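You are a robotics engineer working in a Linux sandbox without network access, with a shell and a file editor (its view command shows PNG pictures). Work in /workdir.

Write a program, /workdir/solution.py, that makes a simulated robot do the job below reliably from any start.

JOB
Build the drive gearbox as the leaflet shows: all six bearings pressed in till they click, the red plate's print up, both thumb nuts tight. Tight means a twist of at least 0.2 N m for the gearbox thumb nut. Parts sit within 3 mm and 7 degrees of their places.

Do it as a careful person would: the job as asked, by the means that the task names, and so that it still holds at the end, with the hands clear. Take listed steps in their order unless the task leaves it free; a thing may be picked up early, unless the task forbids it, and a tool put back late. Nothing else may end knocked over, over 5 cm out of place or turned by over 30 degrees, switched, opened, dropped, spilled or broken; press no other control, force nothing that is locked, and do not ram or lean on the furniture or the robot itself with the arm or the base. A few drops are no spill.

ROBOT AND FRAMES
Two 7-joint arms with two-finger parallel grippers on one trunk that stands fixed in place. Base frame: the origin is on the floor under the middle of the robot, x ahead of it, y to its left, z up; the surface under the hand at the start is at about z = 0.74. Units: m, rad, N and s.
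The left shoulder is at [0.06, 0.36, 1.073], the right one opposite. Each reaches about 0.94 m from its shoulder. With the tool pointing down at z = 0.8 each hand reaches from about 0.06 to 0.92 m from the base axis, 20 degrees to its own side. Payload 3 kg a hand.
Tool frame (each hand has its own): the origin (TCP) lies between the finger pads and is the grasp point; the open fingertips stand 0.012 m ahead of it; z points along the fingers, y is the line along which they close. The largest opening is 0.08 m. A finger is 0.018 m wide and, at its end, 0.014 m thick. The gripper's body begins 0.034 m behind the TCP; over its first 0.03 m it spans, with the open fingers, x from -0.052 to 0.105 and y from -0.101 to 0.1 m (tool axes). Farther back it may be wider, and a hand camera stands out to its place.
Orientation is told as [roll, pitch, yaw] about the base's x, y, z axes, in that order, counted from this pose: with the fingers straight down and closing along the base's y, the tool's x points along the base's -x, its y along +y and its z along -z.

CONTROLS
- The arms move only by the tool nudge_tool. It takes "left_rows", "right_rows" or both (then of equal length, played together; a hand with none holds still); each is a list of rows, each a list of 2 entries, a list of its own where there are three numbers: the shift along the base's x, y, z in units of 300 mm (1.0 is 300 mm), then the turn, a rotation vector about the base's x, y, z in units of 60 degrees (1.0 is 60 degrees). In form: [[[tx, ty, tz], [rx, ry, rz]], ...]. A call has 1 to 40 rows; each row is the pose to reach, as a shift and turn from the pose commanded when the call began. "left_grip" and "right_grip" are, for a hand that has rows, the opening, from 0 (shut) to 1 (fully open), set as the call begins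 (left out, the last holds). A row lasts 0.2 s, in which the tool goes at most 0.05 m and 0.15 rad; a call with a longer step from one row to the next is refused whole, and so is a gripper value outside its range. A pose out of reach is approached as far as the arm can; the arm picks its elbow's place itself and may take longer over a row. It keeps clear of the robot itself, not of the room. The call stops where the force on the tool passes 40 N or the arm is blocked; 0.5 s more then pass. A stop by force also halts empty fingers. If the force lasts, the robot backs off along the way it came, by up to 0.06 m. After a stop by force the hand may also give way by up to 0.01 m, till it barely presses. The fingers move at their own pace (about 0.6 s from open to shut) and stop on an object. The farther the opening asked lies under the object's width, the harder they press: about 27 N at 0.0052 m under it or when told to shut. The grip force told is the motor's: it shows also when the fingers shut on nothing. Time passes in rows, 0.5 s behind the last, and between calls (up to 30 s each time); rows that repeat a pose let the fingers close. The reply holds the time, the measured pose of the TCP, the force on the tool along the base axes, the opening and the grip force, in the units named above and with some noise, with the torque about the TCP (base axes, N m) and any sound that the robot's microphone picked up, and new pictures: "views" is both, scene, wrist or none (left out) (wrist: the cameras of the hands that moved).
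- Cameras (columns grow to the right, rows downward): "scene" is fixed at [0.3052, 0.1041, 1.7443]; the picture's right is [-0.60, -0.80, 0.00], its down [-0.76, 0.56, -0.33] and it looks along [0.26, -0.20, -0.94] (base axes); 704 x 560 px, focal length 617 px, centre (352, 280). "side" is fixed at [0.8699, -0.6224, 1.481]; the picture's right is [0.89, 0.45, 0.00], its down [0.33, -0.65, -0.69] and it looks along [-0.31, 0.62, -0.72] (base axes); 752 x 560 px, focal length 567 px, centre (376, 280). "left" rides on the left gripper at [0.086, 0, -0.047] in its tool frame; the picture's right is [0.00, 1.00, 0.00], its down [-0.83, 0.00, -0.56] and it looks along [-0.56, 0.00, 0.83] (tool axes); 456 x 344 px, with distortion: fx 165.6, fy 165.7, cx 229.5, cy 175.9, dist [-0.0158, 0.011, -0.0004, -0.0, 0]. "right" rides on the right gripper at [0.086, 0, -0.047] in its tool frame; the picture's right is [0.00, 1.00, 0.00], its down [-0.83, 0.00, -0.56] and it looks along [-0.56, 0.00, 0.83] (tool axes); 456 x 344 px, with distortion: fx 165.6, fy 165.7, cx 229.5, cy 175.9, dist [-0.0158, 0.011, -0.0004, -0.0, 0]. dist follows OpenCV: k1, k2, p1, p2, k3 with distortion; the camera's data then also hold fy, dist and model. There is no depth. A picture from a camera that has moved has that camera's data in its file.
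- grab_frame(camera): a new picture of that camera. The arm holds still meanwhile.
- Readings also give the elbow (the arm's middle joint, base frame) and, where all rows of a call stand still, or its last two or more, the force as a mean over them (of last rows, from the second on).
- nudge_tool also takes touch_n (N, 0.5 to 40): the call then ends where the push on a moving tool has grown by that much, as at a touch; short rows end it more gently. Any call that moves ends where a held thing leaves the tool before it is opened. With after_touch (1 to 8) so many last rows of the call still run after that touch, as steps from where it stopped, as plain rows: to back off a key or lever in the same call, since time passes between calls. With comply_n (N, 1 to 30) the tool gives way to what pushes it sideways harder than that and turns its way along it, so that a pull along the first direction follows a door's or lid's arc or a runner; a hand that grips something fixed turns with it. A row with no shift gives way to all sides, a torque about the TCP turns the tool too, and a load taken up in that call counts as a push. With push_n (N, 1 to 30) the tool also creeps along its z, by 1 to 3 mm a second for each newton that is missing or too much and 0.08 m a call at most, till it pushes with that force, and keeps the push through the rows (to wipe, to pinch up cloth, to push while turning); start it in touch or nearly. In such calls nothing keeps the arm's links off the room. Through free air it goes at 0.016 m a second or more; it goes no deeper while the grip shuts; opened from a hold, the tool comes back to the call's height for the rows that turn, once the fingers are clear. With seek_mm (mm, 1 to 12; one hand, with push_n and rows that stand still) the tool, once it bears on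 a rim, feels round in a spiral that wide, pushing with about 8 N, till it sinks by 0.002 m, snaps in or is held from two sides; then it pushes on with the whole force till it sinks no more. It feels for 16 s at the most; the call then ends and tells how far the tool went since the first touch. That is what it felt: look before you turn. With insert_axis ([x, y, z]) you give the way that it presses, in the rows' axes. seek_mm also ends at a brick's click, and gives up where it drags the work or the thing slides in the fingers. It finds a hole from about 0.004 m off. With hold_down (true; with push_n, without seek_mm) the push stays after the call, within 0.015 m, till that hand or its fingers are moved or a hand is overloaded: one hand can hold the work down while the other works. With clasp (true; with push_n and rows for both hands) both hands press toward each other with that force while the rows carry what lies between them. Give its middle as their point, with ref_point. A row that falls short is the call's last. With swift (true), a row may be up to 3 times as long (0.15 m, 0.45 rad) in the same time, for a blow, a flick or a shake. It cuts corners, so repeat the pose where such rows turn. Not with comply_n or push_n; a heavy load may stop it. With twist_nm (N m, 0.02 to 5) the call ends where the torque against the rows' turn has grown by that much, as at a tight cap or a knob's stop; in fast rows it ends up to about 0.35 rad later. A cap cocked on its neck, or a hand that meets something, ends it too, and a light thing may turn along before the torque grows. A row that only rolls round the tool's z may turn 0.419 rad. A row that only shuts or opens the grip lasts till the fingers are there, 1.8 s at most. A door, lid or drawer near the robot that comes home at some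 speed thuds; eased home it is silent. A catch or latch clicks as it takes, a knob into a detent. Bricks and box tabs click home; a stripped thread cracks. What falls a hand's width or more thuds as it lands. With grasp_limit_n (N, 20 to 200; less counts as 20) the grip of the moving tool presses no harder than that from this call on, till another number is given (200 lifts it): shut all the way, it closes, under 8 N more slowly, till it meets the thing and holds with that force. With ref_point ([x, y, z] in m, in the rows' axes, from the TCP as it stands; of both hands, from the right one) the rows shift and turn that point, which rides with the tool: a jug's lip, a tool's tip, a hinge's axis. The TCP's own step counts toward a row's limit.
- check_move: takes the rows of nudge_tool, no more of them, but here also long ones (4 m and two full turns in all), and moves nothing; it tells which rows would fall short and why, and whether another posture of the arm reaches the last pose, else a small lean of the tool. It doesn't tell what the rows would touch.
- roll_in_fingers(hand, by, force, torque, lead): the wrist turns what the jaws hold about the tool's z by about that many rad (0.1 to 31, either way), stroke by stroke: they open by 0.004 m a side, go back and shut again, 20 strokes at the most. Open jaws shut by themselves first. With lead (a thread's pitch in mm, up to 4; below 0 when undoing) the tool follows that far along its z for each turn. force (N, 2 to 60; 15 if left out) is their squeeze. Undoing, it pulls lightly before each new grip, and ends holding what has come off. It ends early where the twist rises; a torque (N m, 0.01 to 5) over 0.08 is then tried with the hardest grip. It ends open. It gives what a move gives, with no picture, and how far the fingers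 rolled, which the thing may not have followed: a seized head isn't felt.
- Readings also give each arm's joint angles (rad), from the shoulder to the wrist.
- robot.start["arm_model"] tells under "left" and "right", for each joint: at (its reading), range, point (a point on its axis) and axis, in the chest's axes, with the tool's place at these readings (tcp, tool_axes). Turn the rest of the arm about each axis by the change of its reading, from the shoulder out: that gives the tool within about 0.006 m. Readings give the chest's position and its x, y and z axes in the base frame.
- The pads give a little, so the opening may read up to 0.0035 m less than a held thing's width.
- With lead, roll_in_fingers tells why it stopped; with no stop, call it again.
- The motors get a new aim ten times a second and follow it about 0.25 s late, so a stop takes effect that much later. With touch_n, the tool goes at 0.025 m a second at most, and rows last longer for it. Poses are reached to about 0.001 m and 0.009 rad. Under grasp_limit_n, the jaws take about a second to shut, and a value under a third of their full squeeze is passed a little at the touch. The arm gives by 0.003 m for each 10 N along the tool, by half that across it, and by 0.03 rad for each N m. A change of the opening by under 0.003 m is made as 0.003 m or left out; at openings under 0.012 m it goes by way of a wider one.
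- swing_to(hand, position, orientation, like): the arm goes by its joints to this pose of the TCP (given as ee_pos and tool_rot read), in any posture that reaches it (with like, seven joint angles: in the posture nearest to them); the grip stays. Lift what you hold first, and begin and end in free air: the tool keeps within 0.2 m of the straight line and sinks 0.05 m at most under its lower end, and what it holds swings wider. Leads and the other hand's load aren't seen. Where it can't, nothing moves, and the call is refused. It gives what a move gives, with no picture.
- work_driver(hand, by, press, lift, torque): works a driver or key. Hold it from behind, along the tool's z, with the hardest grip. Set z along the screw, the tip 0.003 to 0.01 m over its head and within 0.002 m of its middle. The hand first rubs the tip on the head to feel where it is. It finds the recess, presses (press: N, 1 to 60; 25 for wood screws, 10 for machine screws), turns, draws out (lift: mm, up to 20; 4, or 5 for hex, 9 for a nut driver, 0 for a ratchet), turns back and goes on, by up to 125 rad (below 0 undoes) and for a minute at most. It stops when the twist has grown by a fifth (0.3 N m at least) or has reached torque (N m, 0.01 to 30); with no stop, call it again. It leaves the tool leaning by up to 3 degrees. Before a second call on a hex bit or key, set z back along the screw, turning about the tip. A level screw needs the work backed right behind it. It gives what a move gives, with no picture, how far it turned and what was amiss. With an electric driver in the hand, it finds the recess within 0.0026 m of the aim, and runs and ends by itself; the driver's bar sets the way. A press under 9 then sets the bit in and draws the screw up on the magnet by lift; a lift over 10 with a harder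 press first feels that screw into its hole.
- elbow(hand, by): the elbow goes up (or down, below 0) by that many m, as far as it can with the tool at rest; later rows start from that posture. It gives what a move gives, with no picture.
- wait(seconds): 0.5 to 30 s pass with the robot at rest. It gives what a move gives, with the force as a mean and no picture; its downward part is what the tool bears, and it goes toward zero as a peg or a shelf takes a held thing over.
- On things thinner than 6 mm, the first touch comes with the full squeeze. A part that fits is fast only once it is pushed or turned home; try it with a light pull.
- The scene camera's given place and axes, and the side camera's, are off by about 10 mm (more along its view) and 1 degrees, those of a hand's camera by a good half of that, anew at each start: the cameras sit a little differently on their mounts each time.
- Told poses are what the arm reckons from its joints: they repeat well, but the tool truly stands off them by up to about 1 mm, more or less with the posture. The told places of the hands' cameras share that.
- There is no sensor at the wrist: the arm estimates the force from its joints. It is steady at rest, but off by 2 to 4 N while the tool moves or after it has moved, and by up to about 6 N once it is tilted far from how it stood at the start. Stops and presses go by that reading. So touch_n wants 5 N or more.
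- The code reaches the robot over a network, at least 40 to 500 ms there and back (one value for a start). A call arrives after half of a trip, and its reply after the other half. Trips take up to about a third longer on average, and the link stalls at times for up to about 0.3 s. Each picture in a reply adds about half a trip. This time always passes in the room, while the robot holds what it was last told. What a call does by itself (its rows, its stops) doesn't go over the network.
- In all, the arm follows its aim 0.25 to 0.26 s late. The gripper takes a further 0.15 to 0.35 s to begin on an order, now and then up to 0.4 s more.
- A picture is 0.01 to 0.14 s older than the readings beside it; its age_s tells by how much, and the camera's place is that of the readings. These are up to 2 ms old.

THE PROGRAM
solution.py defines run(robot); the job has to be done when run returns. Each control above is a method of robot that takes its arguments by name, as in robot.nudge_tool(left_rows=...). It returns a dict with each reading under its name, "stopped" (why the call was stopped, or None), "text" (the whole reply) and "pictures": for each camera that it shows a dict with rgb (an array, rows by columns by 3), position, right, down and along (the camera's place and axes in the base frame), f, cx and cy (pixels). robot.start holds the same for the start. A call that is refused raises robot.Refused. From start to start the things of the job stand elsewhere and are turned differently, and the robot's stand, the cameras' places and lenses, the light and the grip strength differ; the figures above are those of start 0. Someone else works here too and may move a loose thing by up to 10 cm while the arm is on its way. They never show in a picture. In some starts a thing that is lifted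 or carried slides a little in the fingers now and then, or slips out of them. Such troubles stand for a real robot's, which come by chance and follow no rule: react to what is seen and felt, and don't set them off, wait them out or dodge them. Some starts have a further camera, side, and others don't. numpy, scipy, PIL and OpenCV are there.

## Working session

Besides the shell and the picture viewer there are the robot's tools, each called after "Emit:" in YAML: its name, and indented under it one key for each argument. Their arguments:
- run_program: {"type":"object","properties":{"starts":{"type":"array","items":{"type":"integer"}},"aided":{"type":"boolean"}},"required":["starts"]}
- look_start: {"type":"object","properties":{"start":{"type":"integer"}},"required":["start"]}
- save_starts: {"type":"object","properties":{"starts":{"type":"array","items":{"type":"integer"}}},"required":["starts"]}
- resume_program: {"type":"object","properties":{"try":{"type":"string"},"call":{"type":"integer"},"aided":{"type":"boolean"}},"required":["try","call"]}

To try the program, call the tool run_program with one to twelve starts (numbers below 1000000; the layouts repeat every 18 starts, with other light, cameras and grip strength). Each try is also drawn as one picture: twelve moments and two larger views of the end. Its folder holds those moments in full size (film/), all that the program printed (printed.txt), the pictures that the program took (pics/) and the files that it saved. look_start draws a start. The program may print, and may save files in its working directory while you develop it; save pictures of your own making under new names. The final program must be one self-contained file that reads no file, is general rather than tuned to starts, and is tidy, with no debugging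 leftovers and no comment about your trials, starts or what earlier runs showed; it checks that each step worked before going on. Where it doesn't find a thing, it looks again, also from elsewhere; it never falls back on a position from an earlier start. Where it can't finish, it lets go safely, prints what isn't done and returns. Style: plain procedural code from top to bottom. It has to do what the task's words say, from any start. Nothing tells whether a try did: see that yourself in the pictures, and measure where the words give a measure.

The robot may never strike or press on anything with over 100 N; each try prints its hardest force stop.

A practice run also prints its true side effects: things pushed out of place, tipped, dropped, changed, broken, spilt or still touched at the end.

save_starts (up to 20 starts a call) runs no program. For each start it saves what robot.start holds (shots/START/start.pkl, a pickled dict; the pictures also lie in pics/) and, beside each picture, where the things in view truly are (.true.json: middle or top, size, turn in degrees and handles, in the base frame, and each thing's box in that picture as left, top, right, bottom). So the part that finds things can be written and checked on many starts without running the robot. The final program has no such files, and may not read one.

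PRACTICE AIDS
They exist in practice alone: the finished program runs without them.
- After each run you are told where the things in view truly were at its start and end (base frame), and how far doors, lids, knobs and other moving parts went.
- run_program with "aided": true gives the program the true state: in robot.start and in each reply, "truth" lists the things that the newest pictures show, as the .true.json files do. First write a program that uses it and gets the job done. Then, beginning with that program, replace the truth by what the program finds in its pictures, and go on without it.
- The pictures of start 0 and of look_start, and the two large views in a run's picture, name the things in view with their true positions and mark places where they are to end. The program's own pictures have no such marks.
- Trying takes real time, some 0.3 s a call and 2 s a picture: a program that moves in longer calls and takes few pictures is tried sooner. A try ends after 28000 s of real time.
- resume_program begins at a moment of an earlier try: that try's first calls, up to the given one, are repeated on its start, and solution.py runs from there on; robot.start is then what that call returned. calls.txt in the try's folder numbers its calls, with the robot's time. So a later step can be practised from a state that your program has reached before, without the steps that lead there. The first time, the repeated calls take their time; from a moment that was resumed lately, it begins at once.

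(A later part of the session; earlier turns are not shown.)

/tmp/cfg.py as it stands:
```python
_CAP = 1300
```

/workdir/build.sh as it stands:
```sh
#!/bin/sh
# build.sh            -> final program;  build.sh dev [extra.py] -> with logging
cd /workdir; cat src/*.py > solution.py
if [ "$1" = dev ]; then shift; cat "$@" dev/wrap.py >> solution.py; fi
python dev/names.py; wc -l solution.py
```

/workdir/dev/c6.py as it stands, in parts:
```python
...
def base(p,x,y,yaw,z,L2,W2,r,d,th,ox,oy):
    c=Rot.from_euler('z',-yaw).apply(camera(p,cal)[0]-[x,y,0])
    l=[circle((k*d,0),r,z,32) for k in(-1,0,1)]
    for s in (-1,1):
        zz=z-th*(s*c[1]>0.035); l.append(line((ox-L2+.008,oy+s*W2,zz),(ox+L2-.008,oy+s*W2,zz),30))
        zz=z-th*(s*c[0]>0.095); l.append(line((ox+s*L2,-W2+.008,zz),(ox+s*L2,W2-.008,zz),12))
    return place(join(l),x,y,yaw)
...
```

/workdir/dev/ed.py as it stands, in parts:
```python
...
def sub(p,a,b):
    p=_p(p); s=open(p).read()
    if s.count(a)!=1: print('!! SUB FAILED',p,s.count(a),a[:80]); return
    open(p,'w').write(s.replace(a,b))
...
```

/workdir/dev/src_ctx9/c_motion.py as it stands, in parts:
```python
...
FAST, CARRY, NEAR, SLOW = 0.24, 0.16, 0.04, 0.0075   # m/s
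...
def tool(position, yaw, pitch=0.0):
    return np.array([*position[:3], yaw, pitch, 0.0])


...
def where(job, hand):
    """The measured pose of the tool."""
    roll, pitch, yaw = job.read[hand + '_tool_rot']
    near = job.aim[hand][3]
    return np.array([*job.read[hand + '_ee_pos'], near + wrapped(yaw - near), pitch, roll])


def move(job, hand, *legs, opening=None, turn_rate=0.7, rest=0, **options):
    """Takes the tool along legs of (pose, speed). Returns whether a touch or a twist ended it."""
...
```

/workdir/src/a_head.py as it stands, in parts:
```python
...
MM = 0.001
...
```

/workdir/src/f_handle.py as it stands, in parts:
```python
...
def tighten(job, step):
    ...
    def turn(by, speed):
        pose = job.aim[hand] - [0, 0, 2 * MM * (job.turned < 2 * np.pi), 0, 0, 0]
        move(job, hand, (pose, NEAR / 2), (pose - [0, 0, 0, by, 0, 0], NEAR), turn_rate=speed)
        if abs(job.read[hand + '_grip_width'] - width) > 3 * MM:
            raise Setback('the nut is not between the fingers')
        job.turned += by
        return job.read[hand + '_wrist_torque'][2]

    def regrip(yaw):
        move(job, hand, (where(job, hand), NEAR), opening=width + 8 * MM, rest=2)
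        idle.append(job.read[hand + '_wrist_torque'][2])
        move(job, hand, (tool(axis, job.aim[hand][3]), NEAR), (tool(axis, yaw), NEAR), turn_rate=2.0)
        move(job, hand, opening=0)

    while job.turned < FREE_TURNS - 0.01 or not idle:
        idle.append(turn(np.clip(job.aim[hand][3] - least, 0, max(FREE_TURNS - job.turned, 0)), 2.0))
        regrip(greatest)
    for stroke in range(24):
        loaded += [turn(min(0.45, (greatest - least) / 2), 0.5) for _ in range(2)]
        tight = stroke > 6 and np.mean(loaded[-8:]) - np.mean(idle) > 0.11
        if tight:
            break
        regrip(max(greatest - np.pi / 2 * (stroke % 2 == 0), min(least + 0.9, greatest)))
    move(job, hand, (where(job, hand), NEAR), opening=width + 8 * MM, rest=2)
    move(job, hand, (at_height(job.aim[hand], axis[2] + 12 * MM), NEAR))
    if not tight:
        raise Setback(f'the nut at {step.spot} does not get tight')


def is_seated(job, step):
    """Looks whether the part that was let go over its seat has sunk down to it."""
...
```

Emit:
run_program:
  starts: [223,220]
  aided: true

```text
start 223: the program ran to its end; ended at 821 s after 478 calls; force stops 0; side effects: none; picture: runs/029_start223/film.png
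truly, at the start (base frame, m): gearbox base middle [0.546, 0.052, 0.771], turned -11.0 degrees; front plate middle [0.776, 0.005, 0.757], turned -84.0 degrees; short gear shaft middle [0.778, 0.148, 0.764], turned 37.0 degrees; short gear shaft middle [0.682, 0.156, 0.764], turned -160.0 degrees; long gear shaft middle [0.665, 0.236, 0.78], turned -92.0 degrees; small black gear middle [0.673, -0.249, 0.746], turned 102.0 degrees; large black gear middle [0.603, -0.13, 0.746], turned -143.0 degrees; small bronze gear middle [0.529, 0.181, 0.746], turned -2.0 degrees; large bronze gear middle [0.566, -0.241, 0.746], turned -151.0 degrees; white spacer middle [0.803, -0.193, 0.747], turned -83.0 degrees; white spacer middle [0.503, -0.068, 0.747], turned 152.0 degrees; blue standoff middle [0.407, 0.132, 0.755], turned 8.0 degrees; blue standoff middle [0.821, 0.313, 0.755], turned -101.0 degrees; gearbox bearing middle [0.671, 0.349, 0.745], turned -95.0 degrees; gearbox bearing middle [0.67, -0.041, 0.745], turned -89.0 degrees; gearbox bearing middle [0.711, 0.296, 0.745], turned 80.0 degrees
truly, at the end (base frame, m): gearbox base middle [0.546, 0.052, 0.771], turned -11.0 degrees; front plate middle [0.548, 0.052, 0.786], turned -12.0 degrees; short gear shaft middle [0.778, 0.148, 0.764], turned 37.0 degrees; short gear shaft middle [0.682, 0.156, 0.764], turned -160.0 degrees; long gear shaft middle [0.665, 0.236, 0.78], turned -92.0 degrees; small black gear middle [0.673, -0.249, 0.746], turned 102.0 degrees; large black gear middle [0.603, -0.13, 0.746], turned -143.0 degrees; small bronze gear middle [0.529, 0.181, 0.746], turned -2.0 degrees; large bronze gear middle [0.566, -0.241, 0.746], turned -151.0 degrees; white spacer middle [0.803, -0.193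, 0.747], turned -83.0 degrees; white spacer middle [0.503, -0.068, 0.747], turned 152.0 degrees; blue standoff middle [0.467, 0.054, 0.769], turned -165.0 degrees; blue standoff middle [0.627, 0.05, 0.769], turned 88.0 degrees; gearbox bearing middle [0.671, 0.349, 0.745], turned -95.0 degrees; gearbox bearing middle [0.67, -0.041, 0.745], turned -89.0 degrees; gearbox bearing middle [0.711, 0.296, 0.745], turned 80.0 degrees
ntimeError('experiment over')
RuntimeError: experiment over

start 220: the program ran to its end; ended at 816 s after 461 calls; force stops 0; side effects: none; picture: runs/029_start220/film.png
truly, at the start (base frame, m): gearbox base middle [0.45, 0.088, 0.771], turned -9.0 degrees; front plate middle [0.751, 0.09, 0.757], turned -99.0 degrees; short gear shaft middle [0.585, 0.112, 0.764], turned -115.0 degrees; short gear shaft middle [0.629, 0.191, 0.764], turned -133.0 degrees; long gear shaft middle [0.65, 0.246, 0.78], turned -92.0 degrees; small black gear middle [0.462, 0.207, 0.746], turned -173.0 degrees; large black gear middle [0.576, -0.137, 0.746], turned 6.0 degrees; small bronze gear middle [0.587, -0.223, 0.746], turned -160.0 degrees; large bronze gear middle [0.702, -0.162, 0.746], turned 96.0 degrees; white spacer middle [0.727, -0.097, 0.747], turned -130.0 degrees; white spacer middle [0.672, -0.077, 0.747], turned 109.0 degrees; blue standoff middle [0.547, 0.345, 0.755], turned -118.0 degrees; blue standoff middle [0.667, 0.31, 0.755], turned 169.0 degrees; gearbox bearing middle [0.384, 0.246, 0.745], turned 179.0 degrees; gearbox bearing middle [0.62, -0.054, 0.745], turned 96.0 degrees; gearbox bearing middle [0.521, -0.044, 0.745], turned -59.0 degrees
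truly, at the end (base frame, m): gearbox base middle [0.453, 0.088, 0.771], turned -10.0 degrees; front plate middle [0.454, 0.089, 0.786], turned -10.0 degrees; short gear shaft middle [0.585, 0.112, 0.764], turned -115.0 degrees; short gear shaft middle [0.629, 0.191, 0.764], turned -133.0 degrees; long gear shaft middle [0.65, 0.246, 0.78], turned -92.0 degrees; small black gear middle [0.462, 0.207, 0.746], turned -173.0 degrees; large black gear middle [0.576, -0.137, 0.746], turned 6.0 degrees; small bronze gear middle [0.587, -0.223, 0.746], turned -160.0 degrees; large bronze gear middle [0.702, -0.162, 0.746], turned 96.0 degrees; white spacer middle [0.727, -0.097, 0.747], turned -130.0 degrees; white spacer middle [0.672, -0.077, 0.747], turned 109.0 degrees; blue standoff middle [0.374, 0.088, 0.769], turned 70.0 degrees; blue standoff middle [0.534, 0.089, 0.769], turned -120.0 degrees; gearbox bearing middle [0.384, 0.246, 0.745], turned 179.0 degrees; gearbox bearing middle [0.62, -0.054, 0.745], turned 96.0 degrees; gearbox bearing middle [0.521, -0.044, 0.745], turned -59.0 degrees
ntimeError('experiment over')
RuntimeError: experiment over
```

```bash
cd /workdir; for s in 223 220; do echo == $s; grep -E "PROBE|PRINT" runs/029_start$s/out.txt | sed 's/np.float64//g' | cut -c1-420; done
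```

```text
== 223
 427.6        PROBE axial g27 [(0.0, (22.1)), (4.3, (22.1)), (6.9, (22.1)), (11.2, (22.0)), (13.9, (22.0)), (17.0, (21.6)), (18.4, (20.5)), (19.3, (20.4)), (23.5, (20.4))]
 442.0        PROBE axial g27 [(0.9, (22.3)), (5.6, (22.3)), (7.7, (22.3)), (11.7, (22.3)), (14.4, (22.3)), (17.7, (21.8)), (18.2, (20.4)), (19.6, (20.4)), (21.6, (20.3))]
 519.2        PROBE rest z19 0.03:0.18/0.00(w24.9>24.9) 0.06:0.16/0.11(w24.9>24.6) 0.10:0.22/0.06(w24.9>24.6) 0.15:0.14/-0.01(w24.9>24.3) 0.20:0.15/-0.04(w24.9>24.3) 0.25:0.10/-0.02(w24.9>24.6) 0.30:0.13/0.07(w24.9>24.6) 0.35:0.23/0.05(w24.9>24.6)
 595.9        PROBE rest z15 0.03:0.13/-0.02(w24.9>24.9) 0.06:0.10/0.00(w24.9>24.9) 0.10:0.08/0.09(w24.9>24.9) 0.15:0.21/0.00(w24.9>24.6) 0.20:0.11/0.04(w24.9>24.6) 0.25:0.16/-0.01(w24.9>24.3) 0.30:0.16/-0.02(w24.9>24.6) 0.35:0.15/0.01(w24.9>24.6)
 652.8        PROBE stair z19 shut0 0.13- 0.10- 0.07@0.24 0.10- 0.07@0.03 0.10- 0.07@0.06 0.10- 0.07@0.06 0.10@0.29 0.13- 0.10-
 732.7        PROBE stair z19 shut1 0.25- 0.22- 0.19@0.04 0.22@0.02 0.25- 0.22- 0.19@0.10 0.22@0.06 0.25- 0.22@0.18 0.25@0.38 0.28-
 812.7        PROBE stair z15 shut1 0.25@0.10 0.28- 0.25@0.11 0.28@0.11 0.31@0.30 0.34- 0.31@0.16 0.34- 0.31@0.18 0.34- 0.31@0.05 0.34-
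 819.0        PROBE limit60 g26.5
== 220
 408.3        PROBE axial g36 [(-0.2, (22.4)), (4.6, (22.4)), (7.5, (22.4)), (12.6, (22.4)), (14.5, (22.4)), (15.6, (21.0)), (18.7, (20.6)), (21.7, (20.5)), (24.2, (20.5))]
 423.5        PROBE axial g36 [(2.1, (21.8)), (4.0, (21.8)), (9.2, (21.8)), (11.4, (21.8)), (16.2, (21.7)), (17.9, (21.2)), (20.7, (20.8)), (24.2, (20.7)), (26.5, (20.7))]
 504.9        PROBE rest z19 0.03:0.12/0.07(w24.5>24.5) 0.06:0.13/0.06(w24.5>24.5) 0.10:0.16/0.00(w24.5>24.5) 0.15:0.21/0.04(w24.5>24.5) 0.20:0.13/0.07(w24.2>24.2) 0.25:0.20/0.07(w24.2>24.2) 0.30:0.15/-0.10(w24.2>24.2) 0.35:0.22/0.09(w24.2>24.7)
 585.1        PROBE rest z15 0.03:0.11/-0.02(w24.2>24.2) 0.06:0.17/0.00(w24.2>24.5) 0.10:0.18/0.12(w24.2>24.5) 0.15:0.12/0.13(w24.2>24.5) 0.20:0.13/0.09(w24.2>24.5) 0.25:0.21/0.08(w24.2>24.2) 0.30:0.19/0.00(w24.2>24.2) 0.35:0.10/0.11(w24.2>24.5)
 644.5        PROBE stair z19 shut0 0.13- 0.10- 0.07@0.03 0.10@0.06 0.13@0.05 0.16- 0.13- 0.10@0.28 0.13- 0.10- 0.07@0.05 0.10@0.14
 725.0        PROBE stair z19 shut1 0.25@0.07 0.28@0.08 0.31@0.17 0.34- 0.31@0.06 0.34@0.11 0.37@0.13 0.40- 0.37- 0.34- 0.31@0.05 0.34@0.07
 806.3        PROBE stair z15 shut1 0.25@0.02 0.28@0.17 0.31- 0.28- 0.25@0.05 0.28@0.26 0.31- 0.28- 0.25@0.05 0.28@0.14 0.31- 0.28@0.10
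 812.9        PROBE limit60 g36.1
```

```bash
cd /workdir
cat > /tmp/e3.py <<'E'
exec(open('/workdir/dev/ed.py').read())
sub(F,"""    def regrip(yaw):
        move(job, hand, (where(job, hand), NEAR), opening=width + 8 * MM, rest=2)
        idle.append(job.read[hand + '_wrist_torque'][2])
        move(job, hand, (tool(axis, job.aim[hand][3]), NEAR), (tool(axis, yaw), NEAR), turn_rate=2.0)
        move(job, hand, opening=0)
""","""    def regrip(yaw, deeper=0.0):
        move(job, hand, (where(job, hand), NEAR), opening=width + 8 * MM, rest=2)
        idle.append(job.read[hand + '_wrist_torque'][2])
        poses = [tool(axis, job.aim[hand][3]), tool(axis, yaw), tool(axis[:3] - [0, 0, deeper], yaw)]
        move(job, hand, *[(pose, NEAR) for pose in poses], turn_rate=2.0)
        move(job, hand, opening=0)
""")
sub(F,"""        regrip(max(greatest - np.pi / 2 * (stroke % 2 == 0), min(least + 0.9, greatest)))
""","""        regrip(max(greatest - np.pi / 2 * (stroke % 2 == 0), min(least + 0.9, greatest)))

    # The last strokes use more of the pads, with the fingers on either side of the line to the next bearing.
    across = [yaw for yaw in job.base[3] + 0.35 + np.pi * np.arange(-4, 5) if least + 0.45 < yaw < greatest - 0.45]
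    for yaw in across[-1:] * 3 * bool(tight):
        regrip(yaw + 0.45, 3.5 * MM)
        turn(0.9, 0.4)
""")
E
python /tmp/e3.py; echo "_CAP = 2800" > /tmp/cfg.py; ./build.sh dev /tmp/cfg.py; sed -n '/^def tighten/,/^def is_seated/p' src/f_handle.py
```

```text
unused globals []
long lines 0
1995 solution.py
def tighten(job, step):
    """Turns the nut down its stud stroke by stroke, and on till the fingers slip round it."""
    hand, width = job.busy, KIT['nut'].width
    axis, points = at_height(job.aim[hand], TABLE + step.seat + 19 * MM), obstacles(job)
    yaws = yaws_at(hand, axis, 49)
    nearest = abs(yaws - axis[3]).argmin()
    runs, _ = ndimage.label([k == nearest or clearance(points, tool(axis, yaw), width + 8 * MM) > MM
                             for k, yaw in enumerate(yaws)])
    least, greatest = yaws[runs == runs[nearest]][[0, -1]]
    idle, loaded = [], []

    def turn(by, speed):
        pose = job.aim[hand] - [0, 0, 2 * MM * (job.turned < 2 * np.pi), 0, 0, 0]
        move(job, hand, (pose, NEAR / 2), (pose - [0, 0, 0, by, 0, 0], NEAR), turn_rate=speed)
        if abs(job.read[hand + '_grip_width'] - width) > 3 * MM:
            raise Setback('the nut is not between the fingers')
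        job.turned += by
        return job.read[hand + '_wrist_torque'][2]

    def regrip(yaw, deeper=0.0):
        move(job, hand, (where(job, hand), NEAR), opening=width + 8 * MM, rest=2)
        idle.append(job.read[hand + '_wrist_torque'][2])
        poses = [tool(axis, job.aim[hand][3]), tool(axis, yaw), tool(axis[:3] - [0, 0, deeper], yaw)]
        move(job, hand, *[(pose, NEAR) for pose in poses], turn_rate=2.0)
        move(job, hand, opening=0)

    while job.turned < FREE_TURNS - 0.01 or not idle:
        idle.append(turn(np.clip(job.aim[hand][3] - least, 0, max(FREE_TURNS - job.turned, 0)), 2.0))
        regrip(greatest)
    for stroke in range(24):
        loaded += [turn(min(0.45, (greatest - least) / 2), 0.5) for _ in range(2)]
        tight = stroke > 6 and np.mean(loaded[-8:]) - np.mean(idle) > 0.11
        if tight:
            break
        regrip(max(greatest - np.pi / 2 * (stroke % 2 == 0), min(least + 0.9, greatest)))

    # The last strokes use more of the pads, with the fingers on either side of the line to the next bearing.
    across = [yaw for yaw in job.base[3] + 0.35 + np.pi * np.arange(-4, 5) if least + 0.45 < yaw < greatest - 0.45]
    for yaw in across[-1:] * 3 * bool(tight):
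        regrip(yaw + 0.45, 3.5 * MM)
        turn(0.9, 0.4)
    move(job, hand, (where(job, hand), NEAR), opening=width + 8 * MM, rest=2)
    move(job, hand, (at_height(job.aim[hand], axis[2] + 12 * MM), NEAR))
    if not tight:
        raise Setback(f'the nut at {step.spot} does not get tight')


def is_seated(job, step):
```

Emit:
run_program:
  starts: [226,227,228,229,230,231,232,233,234,235,236,237]

```text
start 226: the program ran to its end; ended at 1334 s after 761 calls; force stops 0; side effects: none; picture: runs/030_start226/film.png
truly, at the start (base frame, m): gearbox base middle [0.59, 0.015, 0.771], turned -90.0 degrees; front plate middle [0.778, 0.0, 0.757], turned -93.0 degrees; short gear shaft middle [0.5, 0.22, 0.764], turned 43.0 degrees; short gear shaft middle [0.484, -0.016, 0.764], turned 44.0 degrees; long gear shaft middle [0.649, 0.223, 0.78], turned -97.0 degrees; small black gear middle [0.5, -0.181, 0.746], turned 145.0 degrees; large black gear middle [0.847, -0.257, 0.746], turned 142.0 degrees; small bronze gear middle [0.702, 0.056, 0.746], turned 174.0 degrees; large bronze gear middle [0.748, -0.183, 0.746], turned -109.0 degrees; white spacer middle [0.593, -0.222, 0.747], turned 171.0 degrees; white spacer middle [0.495, -0.245, 0.747], turned -122.0 degrees; blue standoff middle [0.647, 0.142, 0.755], turned 179.0 degrees; blue standoff middle [0.642, 0.355, 0.755], turned 114.0 degrees; gearbox bearing middle [0.823, 0.271, 0.745], turned -41.0 degrees; gearbox bearing middle [0.541, 0.162, 0.745], turned 82.0 degrees; gearbox bearing middle [0.446, 0.121, 0.745], turned -17.0 degrees
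truly, at the end (base frame, m): gearbox base middle [0.59, 0.015, 0.771], turned -90.0 degrees; front plate middle [0.59, 0.014, 0.786], turned -90.0 degrees; short gear shaft middle [0.59, 0.017, 0.77], turned 106.0 degrees; short gear shaft middle [0.59, 0.058, 0.77], turned -19.0 degrees; long gear shaft middle [0.59, -0.023, 0.779], turned -97.0 degrees; small black gear middle [0.59, 0.058, 0.763], turned -138.0 degrees; large black gear middle [0.59, 0.017, 0.763], turned 167.0 degrees; small bronze gear middle [0.59, 0.017, 0.775], turned 107.0 degrees; large bronze gear middle [0.59, -0.023, 0.776], turned -157.0 degrees; white spacer middle [0.59, -0.023, 0.763], turned 82.0 degrees; white spacer middle [0.59, 0.058, 0.776], turned -18.0 degrees; blue standoff middle [0.576, 0.093, 0.769], turned -162.0 degrees; blue standoff middle [0.603, -0.065, 0.769], turned 144.0 degrees; gearbox bearing middle [0.59, 0.058, 0.788], turned 25.0 degrees; gearbox bearing middle [0.59, -0.024, 0.752], turned 91.0 degrees; gearbox bearing middle [0.59, 0.058, 0.752], turned -60.0 degrees

start 227: the program ran to its end; ended at 1184 s after 710 calls; force stops 0; side effects: none; picture: runs/030_start227/film.png
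truly, at the start (base frame, m): gearbox base middle [0.617, 0.0, 0.771], turned -92.0 degrees; front plate middle [0.773, 0.053, 0.757], turned -91.0 degrees; short gear shaft middle [0.578, 0.338, 0.764], turned -117.0 degrees; short gear shaft middle [0.564, 0.139, 0.764], turned -45.0 degrees; long gear shaft middle [0.663, 0.249, 0.78], turned -99.0 degrees; small black gear middle [0.698, -0.115, 0.746], turned 119.0 degrees; large black gear middle [0.541, -0.242, 0.746], turned 173.0 degrees; small bronze gear middle [0.416, -0.196, 0.746], turned -25.0 degrees; large bronze gear middle [0.652, -0.207, 0.746], turned -136.0 degrees; white spacer middle [0.626, -0.275, 0.747], turned -128.0 degrees; white spacer middle [0.777, -0.266, 0.747], turned -114.0 degrees; blue standoff middle [0.752, 0.205, 0.755], turned -98.0 degrees; blue standoff middle [0.804, 0.289, 0.755], turned 94.0 degrees; gearbox bearing middle [0.661, 0.384, 0.745], turned -77.0 degrees; gearbox bearing middle [0.497, 0.223, 0.745], turned 85.0 degrees; gearbox bearing middle [0.539, -0.093, 0.745], turned 37.0 degrees
truly, at the end (base frame, m): gearbox base middle [0.614, 0.003, 0.771], turned -91.0 degrees; front plate middle [0.614, 0.002, 0.786], turned -91.0 degrees; short gear shaft middle [0.615, 0.046, 0.77], turned 164.0 degrees; short gear shaft middle [0.614, 0.005, 0.77], turned 32.0 degrees; long gear shaft middle [0.614, -0.035, 0.779], turned -123.0 degrees; small black gear middle [0.615, 0.046, 0.763], turned 104.0 degrees; large black gear middle [0.614, 0.005, 0.763], turned 151.0 degrees; small bronze gear middle [0.614, 0.005, 0.775], turned -25.0 degrees; large bronze gear middle [0.614, -0.035, 0.776], turned -123.0 degrees; white spacer middle [0.614, -0.035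, 0.763], turned 117.0 degrees; white spacer middle [0.615, 0.046, 0.776], turned 44.0 degrees; blue standoff middle [0.627, -0.078, 0.769], turned -132.0 degrees; blue standoff middle [0.602, 0.081, 0.769], turned 68.0 degrees; gearbox bearing middle [0.614, -0.035, 0.752], turned -64.0 degrees; gearbox bearing middle [0.614, 0.005, 0.752], turned 73.0 degrees; gearbox bearing middle [0.614, 0.005, 0.788], turned -87.0 degrees

start 228: the program ran to its end; ended at 1455 s after 742 calls; force stops 0; side effects: none; picture: runs/030_start228/film.png
truly, at the start (base frame, m): gearbox base middle [0.55, 0.052, 0.771], turned 88.0 degrees; front plate middle [0.816, -0.055, 0.757], turned -87.0 degrees; short gear shaft middle [0.758, 0.096, 0.764], turned 112.0 degrees; short gear shaft middle [0.517, 0.205, 0.764], turned 135.0 degrees; long gear shaft middle [0.753, 0.187, 0.78], turned -91.0 degrees; small black gear middle [0.722, -0.135, 0.746], turned -54.0 degrees; large black gear middle [0.875, -0.328, 0.746], turned -169.0 degrees; small bronze gear middle [0.667, -0.051, 0.746], turned -87.0 degrees; large bronze gear middle [0.655, -0.231, 0.746], turned 167.0 degrees; white spacer middle [0.416, -0.126, 0.747], turned 75.0 degrees; white spacer middle [0.741, -0.013, 0.747], turned 103.0 degrees; blue standoff middle [0.741, 0.05, 0.755], turned 63.0 degrees; blue standoff middle [0.718, -0.074, 0.755], turned -161.0 degrees; gearbox bearing middle [0.717, 0.26, 0.745], turned -115.0 degrees; gearbox bearing middle [0.594, 0.186, 0.745], turned -97.0 degrees; gearbox bearing middle [0.497, 0.276, 0.745], turned 149.0 degrees
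truly, at the end (base frame, m): gearbox base middle [0.548, 0.053, 0.771], turned 88.0 degrees; front plate middle [0.549, 0.054, 0.786], turned 88.0 degrees; short gear shaft middle [0.549, 0.05, 0.77], turned 136.0 degrees; short gear shaft middle [0.547, 0.01, 0.77], turned 134.0 degrees; long gear shaft middle [0.55, 0.091, 0.779], turned 62.0 degrees; small black gear middle [0.547, 0.01, 0.763], turned -105.0 degrees; large black gear middle [0.549, 0.05, 0.763], turned -105.0 degrees; small bronze gear middle [0.549, 0.05, 0.775], turned 16.0 degrees; large bronze gear middle [0.55, 0.091, 0.776], turned -178.0 degrees; white spacer middle [0.55, 0.091, 0.763], turned 62.0 degrees; white spacer middle [0.547, 0.01, 0.776], turned 75.0 degrees; blue standoff middle [0.538, 0.133, 0.769], turned 9.0 degrees; blue standoff middle [0.56, -0.026, 0.769], turned 67.0 degrees; gearbox bearing middle [0.55, 0.091, 0.752], turned -127.0 degrees; gearbox bearing middle [0.55, 0.091, 0.788], turned 152.0 degrees; gearbox bearing middle [0.547, 0.01, 0.752], turned 113.0 degrees

start 229: the program ran to its end; ended at 343 s after 172 calls; force stops 0; side effects: none; picture: runs/030_start229/film.png
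truly, at the start (base frame, m): gearbox base middle [0.503, 0.042, 0.771], turned 37.0 degrees; front plate middle [0.776, 0.073, 0.757], turned -83.0 degrees; short gear shaft middle [0.697, 0.261, 0.764], turned 76.0 degrees; short gear shaft middle [0.642, 0.355, 0.764], turned 110.0 degrees; long gear shaft middle [0.665, 0.197, 0.78], turned -83.0 degrees; small black gear middle [0.701, -0.269, 0.746], turned -179.0 degrees; large black gear middle [0.526, -0.189, 0.746], turned -62.0 degrees; small bronze gear middle [0.736, -0.223, 0.746], turned -2.0 degrees; large bronze gear middle [0.653, -0.205, 0.746], turned 177.0 degrees; white spacer middle [0.524, -0.266, 0.747], turned -19.0 degrees; white spacer middle [0.636, -0.05, 0.747], turned 177.0 degrees; blue standoff middle [0.456, 0.24, 0.755], turned 33.0 degrees; blue standoff middle [0.599, -0.105, 0.755], turned 155.0 degrees; gearbox bearing middle [0.554, 0.352, 0.745], turned -59.0 degrees; gearbox bearing middle [0.686, 0.006, 0.745], turned -25.0 degrees; gearbox bearing middle [0.8, 0.312, 0.745], turned -5.0 degrees
truly, at the end (base frame, m): gearbox base middle [0.503, 0.042, 0.771], turned 37.0 degrees; front plate middle [0.776, 0.073, 0.757], turned -83.0 degrees; short gear shaft middle [0.469, 0.015, 0.77], turned -69.0 degrees; short gear shaft middle [0.642, 0.355, 0.764], turned 110.0 degrees; long gear shaft middle [0.665, 0.197, 0.78], turned -83.0 degrees; small black gear middle [0.701, -0.269, 0.746], turned -179.0 degrees; large black gear middle [0.526, -0.189, 0.746], turned -62.0 degrees; small bronze gear middle [0.736, -0.223, 0.746], turned -2.0 degrees; large bronze gear middle [0.653, -0.205, 0.746], turned 177.0 degrees; white spacer middle [0.524, -0.266, 0.747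], turned -19.0 degrees; white spacer middle [0.636, -0.05, 0.747], turned 177.0 degrees; blue standoff middle [0.456, 0.24, 0.755], turned 33.0 degrees; blue standoff middle [0.599, -0.105, 0.755], turned 155.0 degrees; gearbox bearing middle [0.469, 0.016, 0.752], turned 175.0 degrees; gearbox bearing middle [0.534, 0.065, 0.752], turned 146.0 degrees; gearbox bearing middle [0.8, 0.312, 0.745], turned -5.0 degrees

start 230: the program ran to its end; ended at 1144 s after 708 calls; force stops 0; side effects: none; picture: runs/030_start230/film.png
truly, at the start (base frame, m): gearbox base middle [0.644, -0.054, 0.771], turned -100.0 degrees; front plate middle [0.78, -0.084, 0.757], turned -94.0 degrees; short gear shaft middle [0.736, 0.074, 0.764], turned -97.0 degrees; short gear shaft middle [0.588, 0.103, 0.764], turned -60.0 degrees; long gear shaft middle [0.693, 0.162, 0.78], turned -89.0 degrees; small black gear middle [0.797, -0.27, 0.746], turned 156.0 degrees; large black gear middle [0.501, -0.027, 0.746], turned 52.0 degrees; small bronze gear middle [0.486, -0.171, 0.746], turned -64.0 degrees; large bronze gear middle [0.578, -0.209, 0.746], turned -111.0 degrees; white spacer middle [0.539, -0.105, 0.747], turned 88.0 degrees; white spacer middle [0.722, -0.223, 0.747], turned 18.0 degrees; blue standoff middle [0.506, 0.176, 0.755], turned -3.0 degrees; blue standoff middle [0.521, 0.103, 0.755], turned -15.0 degrees; gearbox bearing middle [0.836, 0.215, 0.745], turned -135.0 degrees; gearbox bearing middle [0.665, -0.191, 0.745], turned -160.0 degrees; gearbox bearing middle [0.67, 0.094, 0.745], turned 161.0 degrees
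truly, at the end (base frame, m): gearbox base middle [0.644, -0.052, 0.771], turned -100.0 degrees; front plate middle [0.644, -0.053, 0.786], turned -100.0 degrees; short gear shaft middle [0.652, -0.01, 0.77], turned -55.0 degrees; short gear shaft middle [0.645, -0.05, 0.77], turned -71.0 degrees; long gear shaft middle [0.638, -0.09, 0.779], turned -108.0 degrees; small black gear middle [0.652, -0.01, 0.763], turned -115.0 degrees; large black gear middle [0.645, -0.05, 0.763], turned 49.0 degrees; small bronze gear middle [0.645, -0.05, 0.775], turned -71.0 degrees; large bronze gear middle [0.638, -0.09, 0.776], turned -108.0 degrees; white spacer middle [0.652, -0.01, 0.776], turned -175.0 degrees; white spacer middle [0.638, -0.09, 0.763], turned -108.0 degrees; blue standoff middle [0.644, 0.027, 0.769], turned 11.0 degrees; blue standoff middle [0.644, -0.133, 0.769], turned -176.0 degrees; gearbox bearing middle [0.638, -0.09, 0.752], turned -134.0 degrees; gearbox bearing middle [0.638, -0.09, 0.788], turned -62.0 degrees; gearbox bearing middle [0.645, -0.05, 0.752], turned 115.0 degrees

start 231: the program ran to its end; ended at 1168 s after 713 calls; force stops 0; side effects: none; picture: runs/030_start231/film.png
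truly, at the start (base frame, m): gearbox base middle [0.64, -0.035, 0.771], turned -90.0 degrees; front plate middle [0.799, 0.054, 0.757], turned -76.0 degrees; short gear shaft middle [0.398, 0.111, 0.764], turned -115.0 degrees; short gear shaft middle [0.517, -0.085, 0.764], turned -156.0 degrees; long gear shaft middle [0.69, 0.212, 0.78], turned -96.0 degrees; small black gear middle [0.841, -0.328, 0.746], turned -91.0 degrees; large black gear middle [0.547, -0.178, 0.746], turned -2.0 degrees; small bronze gear middle [0.698, -0.289, 0.746], turned -126.0 degrees; large bronze gear middle [0.44, -0.185, 0.746], turned -108.0 degrees; white spacer middle [0.82, -0.247, 0.747], turned -49.0 degrees; white spacer middle [0.567, -0.104, 0.747], turned -136.0 degrees; blue standoff middle [0.574, -0.026, 0.755], turned -4.0 degrees; blue standoff middle [0.594, 0.102, 0.755], turned 36.0 degrees; gearbox bearing middle [0.744, 0.295, 0.745], turned 0.0 degrees; gearbox bearing middle [0.567, 0.302, 0.745], turned -38.0 degrees; gearbox bearing middle [0.751, -0.09, 0.745], turned 149.0 degrees
truly, at the end (base frame, m): gearbox base middle [0.64, -0.035, 0.771], turned -90.0 degrees; front plate middle [0.64, -0.035, 0.786], turned -90.0 degrees; short gear shaft middle [0.64, -0.032, 0.77], turned -69.0 degrees; short gear shaft middle [0.639, 0.008, 0.77], turned 109.0 degrees; long gear shaft middle [0.64, -0.073, 0.779], turned -103.0 degrees; small black gear middle [0.639, 0.008, 0.763], turned -72.0 degrees; large black gear middle [0.64, -0.032, 0.763], turned -10.0 degrees; small bronze gear middle [0.64, -0.032, 0.775], turned -130.0 degrees; large bronze gear middle [0.64, -0.073, 0.776], turned -103.0 degrees; white spacer middle [0.639, 0.008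, 0.776], turned 48.0 degrees; white spacer middle [0.64, -0.073, 0.763], turned 137.0 degrees; blue standoff middle [0.654, -0.115, 0.769], turned -67.0 degrees; blue standoff middle [0.625, 0.043, 0.769], turned 54.0 degrees; gearbox bearing middle [0.64, -0.033, 0.752], turned -38.0 degrees; gearbox bearing middle [0.64, 0.008, 0.752], turned -75.0 degrees; gearbox bearing middle [0.64, -0.032, 0.788], turned 111.0 degrees

start 232: the program ran to its end; ended at 1538 s after 745 calls; force stops 0; side effects: none; picture: runs/030_start232/film.png
truly, at the start (base frame, m): gearbox base middle [0.478, -0.003, 0.771], turned -2.0 degrees; front plate middle [0.76, 0.064, 0.757], turned -90.0 degrees; short gear shaft middle [0.692, 0.013, 0.764], turned 97.0 degrees; short gear shaft middle [0.399, 0.229, 0.764], turned 77.0 degrees; long gear shaft middle [0.728, 0.286, 0.78], turned -92.0 degrees; small black gear middle [0.777, -0.211, 0.746], turned -63.0 degrees; large black gear middle [0.513, 0.119, 0.746], turned 139.0 degrees; small bronze gear middle [0.647, -0.198, 0.746], turned -4.0 degrees; large bronze gear middle [0.507, -0.155, 0.746], turned 102.0 degrees; white spacer middle [0.663, -0.112, 0.747], turned -102.0 degrees; white spacer middle [0.585, -0.166, 0.747], turned 55.0 degrees; blue standoff middle [0.673, -0.022, 0.755], turned 19.0 degrees; blue standoff middle [0.685, 0.225, 0.755], turned 63.0 degrees; gearbox bearing middle [0.773, 0.195, 0.745], turned -147.0 degrees; gearbox bearing middle [0.631, 0.039, 0.745], turned -54.0 degrees; gearbox bearing middle [0.457, 0.258, 0.745], turned 88.0 degrees
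truly, at the end (base frame, m): gearbox base middle [0.477, -0.003, 0.771], turned -3.0 degrees; front plate middle [0.478, -0.003, 0.786], turned -4.0 degrees; short gear shaft middle [0.475, -0.003, 0.77], turned 45.0 degrees; short gear shaft middle [0.434, -0.001, 0.77], turned -44.0 degrees; long gear shaft middle [0.515, -0.005, 0.779], turned 57.0 degrees; small black gear middle [0.434, -0.001, 0.763], turned 75.0 degrees; large black gear middle [0.475, -0.003, 0.763], turned 104.0 degrees; small bronze gear middle [0.475, -0.003, 0.775], turned -14.0 degrees; large bronze gear middle [0.515, -0.005, 0.776], turned -63.0 degrees; white spacer middle [0.515, -0.005, 0.763], turned 117.0 degrees; white spacer middle [0.434, -0.001, 0.776], turned -165.0 degrees; blue standoff middle [0.399, -0.012, 0.769], turned 0.0 degrees; blue standoff middle [0.558, 0.006, 0.769], turned 26.0 degrees; gearbox bearing middle [0.515, -0.006, 0.788], turned -105.0 degrees; gearbox bearing middle [0.475, -0.003, 0.752], turned -86.0 degrees; gearbox bearing middle [0.515, -0.005, 0.752], turned -92.0 degrees

start 233: the program ran to its end; ended at 437 s after 167 calls; force stops 0; side effects: none; picture: runs/030_start233/film.png
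truly, at the start (base frame, m): gearbox base middle [0.57, 0.089, 0.771], turned -91.0 degrees; front plate middle [0.76, 0.114, 0.757], turned -90.0 degrees; short gear shaft middle [0.638, 0.152, 0.764], turned 94.0 degrees; short gear shaft middle [0.66, 0.231, 0.764], turned -34.0 degrees; long gear shaft middle [0.689, 0.341, 0.78], turned -103.0 degrees; small black gear middle [0.465, 0.081, 0.746], turned -55.0 degrees; large black gear middle [0.427, -0.088, 0.746], turned 102.0 degrees; small bronze gear middle [0.525, -0.126, 0.746], turned -107.0 degrees; large bronze gear middle [0.807, -0.165, 0.746], turned 73.0 degrees; white spacer middle [0.435, 0.153, 0.747], turned 129.0 degrees; white spacer middle [0.771, -0.084, 0.747], turned -144.0 degrees; blue standoff middle [0.69, 0.068, 0.755], turned -72.0 degrees; blue standoff middle [0.523, 0.404, 0.755], turned -39.0 degrees; gearbox bearing middle [0.617, -0.072, 0.745], turned -109.0 degrees; gearbox bearing middle [0.361, 0.121, 0.745], turned 7.0 degrees; gearbox bearing middle [0.562, 0.232, 0.745], turned -165.0 degrees
truly, at the end (base frame, m): gearbox base middle [0.57, 0.089, 0.771], turned -91.0 degrees; front plate middle [0.76, 0.114, 0.757], turned -90.0 degrees; short gear shaft middle [0.638, 0.152, 0.764], turned 94.0 degrees; short gear shaft middle [0.66, 0.231, 0.764], turned -34.0 degrees; long gear shaft middle [0.689, 0.341, 0.78], turned -103.0 degrees; small black gear middle [0.465, 0.081, 0.746], turned -55.0 degrees; large black gear middle [0.427, -0.088, 0.746], turned 102.0 degrees; small bronze gear middle [0.525, -0.126, 0.746], turned -107.0 degrees; large bronze gear middle [0.807, -0.165, 0.746], turned 73.0 degrees; white spacer middle [0.435, 0.153, 0.747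], turned 129.0 degrees; white spacer middle [0.771, -0.084, 0.747], turned -144.0 degrees; blue standoff middle [0.69, 0.068, 0.755], turned -72.0 degrees; blue standoff middle [0.523, 0.404, 0.755], turned -39.0 degrees; gearbox bearing middle [0.617, -0.072, 0.745], turned -109.0 degrees; gearbox bearing middle [0.361, 0.121, 0.745], turned 7.0 degrees; gearbox bearing middle [0.562, 0.232, 0.745], turned -165.0 degrees

start 234: the program ran to its end; ended at 1244 s after 700 calls; force stops 0; side effects: none; picture: runs/030_start234/film.png
truly, at the start (base frame, m): gearbox base middle [0.534, -0.107, 0.771], turned 175.0 degrees; front plate middle [0.76, -0.086, 0.757], turned -90.0 degrees; short gear shaft middle [0.616, -0.03, 0.764], turned 147.0 degrees; short gear shaft middle [0.555, 0.093, 0.764], turned -4.0 degrees; long gear shaft middle [0.671, 0.146, 0.78], turned -103.0 degrees; small black gear middle [0.627, -0.364, 0.746], turned -166.0 degrees; large black gear middle [0.491, -0.346, 0.746], turned -131.0 degrees; small bronze gear middle [0.611, 0.062, 0.746], turned 18.0 degrees; large bronze gear middle [0.456, -0.231, 0.746], turned 8.0 degrees; white spacer middle [0.715, -0.355, 0.747], turned 74.0 degrees; white spacer middle [0.567, -0.322, 0.747], turned -93.0 degrees; blue standoff middle [0.574, 0.003, 0.755], turned -43.0 degrees; blue standoff middle [0.572, -0.237, 0.755], turned -131.0 degrees; gearbox bearing middle [0.764, 0.218, 0.745], turned 150.0 degrees; gearbox bearing middle [0.692, 0.031, 0.745], turned -173.0 degrees; gearbox bearing middle [0.651, -0.288, 0.745], turned 123.0 degrees
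truly, at the end (base frame, m): gearbox base middle [0.534, -0.107, 0.771], turned 175.0 degrees; front plate middle [0.533, -0.106, 0.786], turned 175.0 degrees; short gear shaft middle [0.536, -0.107, 0.77], turned 139.0 degrees; short gear shaft middle [0.577, -0.11, 0.77], turned 172.0 degrees; long gear shaft middle [0.496, -0.104, 0.779], turned 30.0 degrees; small black gear middle [0.577, -0.11, 0.763], turned 51.0 degrees; large black gear middle [0.536, -0.107, 0.763], turned -163.0 degrees; small bronze gear middle [0.536, -0.107, 0.775], turned 20.0 degrees; large bronze gear middle [0.496, -0.104, 0.776], turned 150.0 degrees; white spacer middle [0.577, -0.11, 0.776], turned -69.0 degrees; white spacer middle [0.496, -0.103, 0.763], turned 30.0 degrees; blue standoff middle [0.453, -0.114, 0.769], turned 97.0 degrees; blue standoff middle [0.613, -0.099, 0.769], turned 74.0 degrees; gearbox bearing middle [0.496, -0.103, 0.788], turned 21.0 degrees; gearbox bearing middle [0.577, -0.11, 0.788], turned 89.0 degrees; gearbox bearing middle [0.536, -0.107, 0.752], turned 95.0 degrees

start 235: the program ran to its end; ended at 700 s after 378 calls; force stops 1, the hardest at 40 N; side effects: none; picture: runs/030_start235/film.png
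truly, at the start (base frame, m): gearbox base middle [0.69, 0.115, 0.771], turned -90.0 degrees; front plate middle [0.862, 0.115, 0.757], turned -92.0 degrees; short gear shaft middle [0.779, 0.282, 0.764], turned -165.0 degrees; short gear shaft middle [0.766, 0.11, 0.764], turned -155.0 degrees; long gear shaft middle [0.779, 0.346, 0.78], turned -92.0 degrees; small black gear middle [0.534, 0.107, 0.746], turned 75.0 degrees; large black gear middle [0.537, -0.142, 0.746], turned -151.0 degrees; small bronze gear middle [0.6, 0.087, 0.746], turned 24.0 degrees; large bronze gear middle [0.785, -0.155, 0.746], turned 83.0 degrees; white spacer middle [0.903, -0.136, 0.747], turned -130.0 degrees; white spacer middle [0.879, -0.071, 0.747], turned -50.0 degrees; blue standoff middle [0.846, 0.254, 0.755], turned 103.0 degrees; blue standoff middle [0.782, 0.41, 0.755], turned -152.0 degrees; gearbox bearing middle [0.512, 0.252, 0.745], turned 22.0 degrees; gearbox bearing middle [0.847, 0.383, 0.745], turned -69.0 degrees; gearbox bearing middle [0.671, 0.275, 0.745], turned -14.0 degrees
truly, at the end (base frame, m): gearbox base middle [0.69, 0.115, 0.771], turned -90.0 degrees; front plate middle [0.862, 0.115, 0.757], turned -92.0 degrees; short gear shaft middle [0.69, 0.118, 0.77], turned -180.0 degrees; short gear shaft middle [0.69, 0.158, 0.77], turned -136.0 degrees; long gear shaft middle [0.69, 0.077, 0.779], turned -114.0 degrees; small black gear middle [0.69, 0.158, 0.763], turned 104.0 degrees; large black gear middle [0.69, 0.118, 0.763], turned -180.0 degrees; small bronze gear middle [0.6, 0.087, 0.746], turned 24.0 degrees; large bronze gear middle [0.785, -0.155, 0.746], turned 83.0 degrees; white spacer middle [0.903, -0.136, 0.747], turned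 -130.0 degrees; white spacer middle [0.69, 0.077, 0.763], turned 66.0 degrees; blue standoff middle [0.846, 0.254, 0.755], turned 103.0 degrees; blue standoff middle [0.782, 0.41, 0.755], turned -152.0 degrees; gearbox bearing middle [0.69, 0.077, 0.752], turned 39.0 degrees; gearbox bearing middle [0.847, 0.383, 0.745], turned -69.0 degrees; gearbox bearing middle [0.671, 0.275, 0.745], turned -14.0 degrees

start 236: the program ran to its end; ended at 1279 s after 722 calls; force stops 0; side effects: none; picture: runs/030_start236/film.png
truly, at the start (base frame, m): gearbox base middle [0.652, 0.049, 0.771], turned -84.0 degrees; front plate middle [0.815, 0.023, 0.757], turned -89.0 degrees; short gear shaft middle [0.655, 0.274, 0.764], turned -49.0 degrees; short gear shaft middle [0.736, 0.021, 0.764], turned 105.0 degrees; long gear shaft middle [0.631, 0.233, 0.78], turned -75.0 degrees; small black gear middle [0.789, -0.213, 0.746], turned -123.0 degrees; large black gear middle [0.458, 0.014, 0.746], turned 143.0 degrees; small bronze gear middle [0.544, -0.238, 0.746], turned -158.0 degrees; large bronze gear middle [0.706, -0.25, 0.746], turned 99.0 degrees; white spacer middle [0.521, 0.113, 0.747], turned -109.0 degrees; white spacer middle [0.823, -0.259, 0.747], turned 166.0 degrees; blue standoff middle [0.543, -0.081, 0.755], turned 85.0 degrees; blue standoff middle [0.584, 0.333, 0.755], turned 34.0 degrees; gearbox bearing middle [0.656, 0.365, 0.745], turned -118.0 degrees; gearbox bearing middle [0.72, 0.274, 0.745], turned -84.0 degrees; gearbox bearing middle [0.737, -0.146, 0.745], turned 168.0 degrees
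truly, at the end (base frame, m): gearbox base middle [0.651, 0.05, 0.771], turned -84.0 degrees; front plate middle [0.651, 0.049, 0.786], turned -84.0 degrees; short gear shaft middle [0.651, 0.052, 0.77], turned -31.0 degrees; short gear shaft middle [0.647, 0.093, 0.77], turned -155.0 degrees; long gear shaft middle [0.655, 0.012, 0.779], turned -74.0 degrees; small black gear middle [0.647, 0.093, 0.763], turned -35.0 degrees; large black gear middle [0.651, 0.052, 0.763], turned 149.0 degrees; small bronze gear middle [0.651, 0.052, 0.775], turned -151.0 degrees; large bronze gear middle [0.655, 0.012, 0.776], turned 106.0 degrees; white spacer middle [0.655, 0.012, 0.763], turned 166.0 degrees; white spacer middle [0.647, 0.093, 0.776], turned -155.0 degrees; blue standoff middle [0.63, 0.126, 0.769], turned 89.0 degrees; blue standoff middle [0.673, -0.028, 0.769], turned -33.0 degrees; gearbox bearing middle [0.651, 0.052, 0.788], turned 111.0 degrees; gearbox bearing middle [0.647, 0.093, 0.788], turned -30.0 degrees; gearbox bearing middle [0.647, 0.093, 0.752], turned -98.0 degrees

start 237: the program ran to its end; ended at 1616 s after 830 calls; force stops 0; side effects: none; picture: runs/030_start237/film.png
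truly, at the start (base frame, m): gearbox base middle [0.59, -0.085, 0.771], turned -90.0 degrees; front plate middle [0.755, -0.04, 0.757], turned -94.0 degrees; short gear shaft middle [0.59, 0.122, 0.764], turned -134.0 degrees; short gear shaft middle [0.672, -0.05, 0.764], turned 160.0 degrees; long gear shaft middle [0.73, 0.162, 0.78], turned -66.0 degrees; small black gear middle [0.721, -0.295, 0.746], turned -5.0 degrees; large black gear middle [0.531, -0.295, 0.746], turned -68.0 degrees; small bronze gear middle [0.621, -0.245, 0.746], turned 12.0 degrees; large bronze gear middle [0.649, -0.324, 0.746], turned 134.0 degrees; white spacer middle [0.673, -0.241, 0.747], turned -142.0 degrees; white spacer middle [0.686, -0.113, 0.747], turned 61.0 degrees; blue standoff middle [0.418, -0.078, 0.755], turned 73.0 degrees; blue standoff middle [0.515, 0.193, 0.755], turned 18.0 degrees; gearbox bearing middle [0.461, 0.066, 0.745], turned -145.0 degrees; gearbox bearing middle [0.462, -0.13, 0.745], turned -44.0 degrees; gearbox bearing middle [0.446, 0.149, 0.745], turned 152.0 degrees
truly, at the end (base frame, m): gearbox base middle [0.589, -0.085, 0.771], turned -90.0 degrees; front plate middle [0.589, -0.085, 0.786], turned -90.0 degrees; short gear shaft middle [0.589, -0.082, 0.77], turned -108.0 degrees; short gear shaft middle [0.589, -0.042, 0.77], turned 112.0 degrees; long gear shaft middle [0.589, -0.123, 0.779], turned -112.0 degrees; small black gear middle [0.589, -0.042, 0.763], turned 52.0 degrees; large black gear middle [0.589, -0.082, 0.763], turned -48.0 degrees; small bronze gear middle [0.589, -0.082, 0.775], turned 12.0 degrees; large bronze gear middle [0.589, -0.123, 0.776], turned 128.0 degrees; white spacer middle [0.589, -0.123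, 0.763], turned -172.0 degrees; white spacer middle [0.589, -0.041, 0.776], turned -8.0 degrees; blue standoff middle [0.603, -0.165, 0.769], turned -87.0 degrees; blue standoff middle [0.575, -0.006, 0.769], turned 26.0 degrees; gearbox bearing middle [0.589, -0.042, 0.752], turned 135.0 degrees; gearbox bearing middle [0.589, -0.041, 0.788], turned 82.0 degrees; gearbox bearing middle [0.589, -0.123, 0.752], turned -12.0 degrees
```

```bash
cd /workdir; for s in $(seq 226 237); do echo "== $s done $(grep -c DONE runs/030_start$s/out.txt) snaps $(grep -c 'heard.*snap' runs/030_start$s/out.txt)"; grep -E "PRINT|LIE|Trace" runs/030_start$s/out.txt | grep -v "Not done" | cut -c1-150 | awk '{k=$0; sub(/^ *[0-9.]+ */,"",k); if (k==p) n++; else { if (n) print "   (x" n+1 ")"; n=0; print } p=k} END{if(n) print "   (x" n+1 ")"}' | head -14; done
```

```text
== 226 done 20 snaps 6
 640.4  PRINT Step 14: no standoff where it was seen.
 662.1      LIE standoff [669.  263.8 754.9] tilt 180 head 157 score 1.32 []
== 227 done 20 snaps 6
 339.8  PRINT Step 7: stopped in row 10 (right hand): the held thing left the tool; the commanded pose is now the measured one.
 362.7      LIE small black gear [688.9 -35.  746.3] tilt 0 head -90 score 1.08 []
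== 228 done 20 snaps 6
 364.9  PRINT Step 7: the small black gear is not between the fingers.
 392.4      LIE small black gear [ 669.8 -118.1  745.9] tilt 2 head 78 score 1.07 []
== 229 done 4 snaps 3
 302.8  PRINT Step 5: no hand can take the short shaft.
   (x25)
== 230 done 20 snaps 6
 628.5  PRINT Step 16: stopped in row 6 (right hand): the held thing left the tool; the commanded pose is now the measured one.
 652.0      LIE bearing [ 626.8 -268.7  745.2] tilt 1 head 96 score 0.99 []
== 231 done 20 snaps 6
 311.6  PRINT Step 7: stopped in row 6 (right hand): the held thing left the tool; the commanded pose is now the measured one.
 333.3      LIE small black gear [ 829.  -329.   746.7] tilt 4 head 24 score 0.99 []
== 232 done 20 snaps 6
 691.2  PRINT Step 13: stopped in row 25 (right hand): the held thing left the tool; the commanded pose is now the measured one.
 719.6      LIE standoff [500.3 -93.4 747.8] tilt 91 head -41 score 1.30 []
 784.3      LIE standoff [440.5 -88.4 755. ] tilt 180 head -19 score 1.33 []
== 233 done 0 snaps 0
  18.6  PRINT Step 1: no bearing where the scene camera saw one.
   (x6)
 129.3  PRINT Step 1: no spacer where the scene camera saw one.
 147.2  PRINT Step 1: no bearing where the scene camera saw one.
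 165.8  PRINT Step 1: no nut where the scene camera saw one.
   (x2)
 202.7  PRINT Step 1: no bearing where the scene camera saw one.
   (x3)
 257.4  PRINT Step 1: no spacer where the scene camera saw one.
 276.9  PRINT Step 1: no bearing where the scene camera saw one.
 295.4  PRINT Step 1: no nut where the scene camera saw one.
   (x2)
 332.5  PRINT Step 1: no bearing where the scene camera saw one.
 351.2  PRINT Step 1: no nut where the scene camera saw one.
== 234 done 20 snaps 6
== 235 done 9 snaps 3
 466.4  PRINT Step 9: the arm fell short.
 510.5      LIE spacer [659.6 -59.8 747.4] tilt 2 head -79 score 1.15 []
 565.2  PRINT Step 10: the arm fell short.
   (x25)
== 236 done 20 snaps 6
 546.4  PRINT Step 12: the large bronze gear is not between the fingers.
 570.2      LIE large bronze gear [ 712.1 -185.3  746.5] tilt 1 head -39 score 1.08 []
== 237 done 20 snaps 6
 113.3  PRINT Step 1: stopped in row 12 (right hand): the held thing left the tool; the commanded pose is now the measured one.
 138.4      LIE bearing [489.4 -74.5 744.5] tilt 1 head -86 score 0.97 []
 166.3      LIE nut [ 517.1 -216.5  746.9] tilt 1 head 52 score 1.25 []
 297.8  PRINT Step 3: the bearing does not slide home at OUT.
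 336.8      LIE bearing [ 459.7 -162.5  744.7] tilt 1 head 156 score 0.97 []
 463.8  PRINT Step 6: stopped in row 5 (left hand): the held thing left the tool; the commanded pose is now the measured one.
 491.1      LIE long shaft [790.5 112.8 747.3] tilt 90 head 56 score 0.79 []
 552.6      LIE long shaft [600.7 240.3 746. ] tilt 91 head 54 score 0.68 []
 613.1      LIE long shaft [572.  308.6 774.1] tilt 0 head -82 score 0.73 []
```

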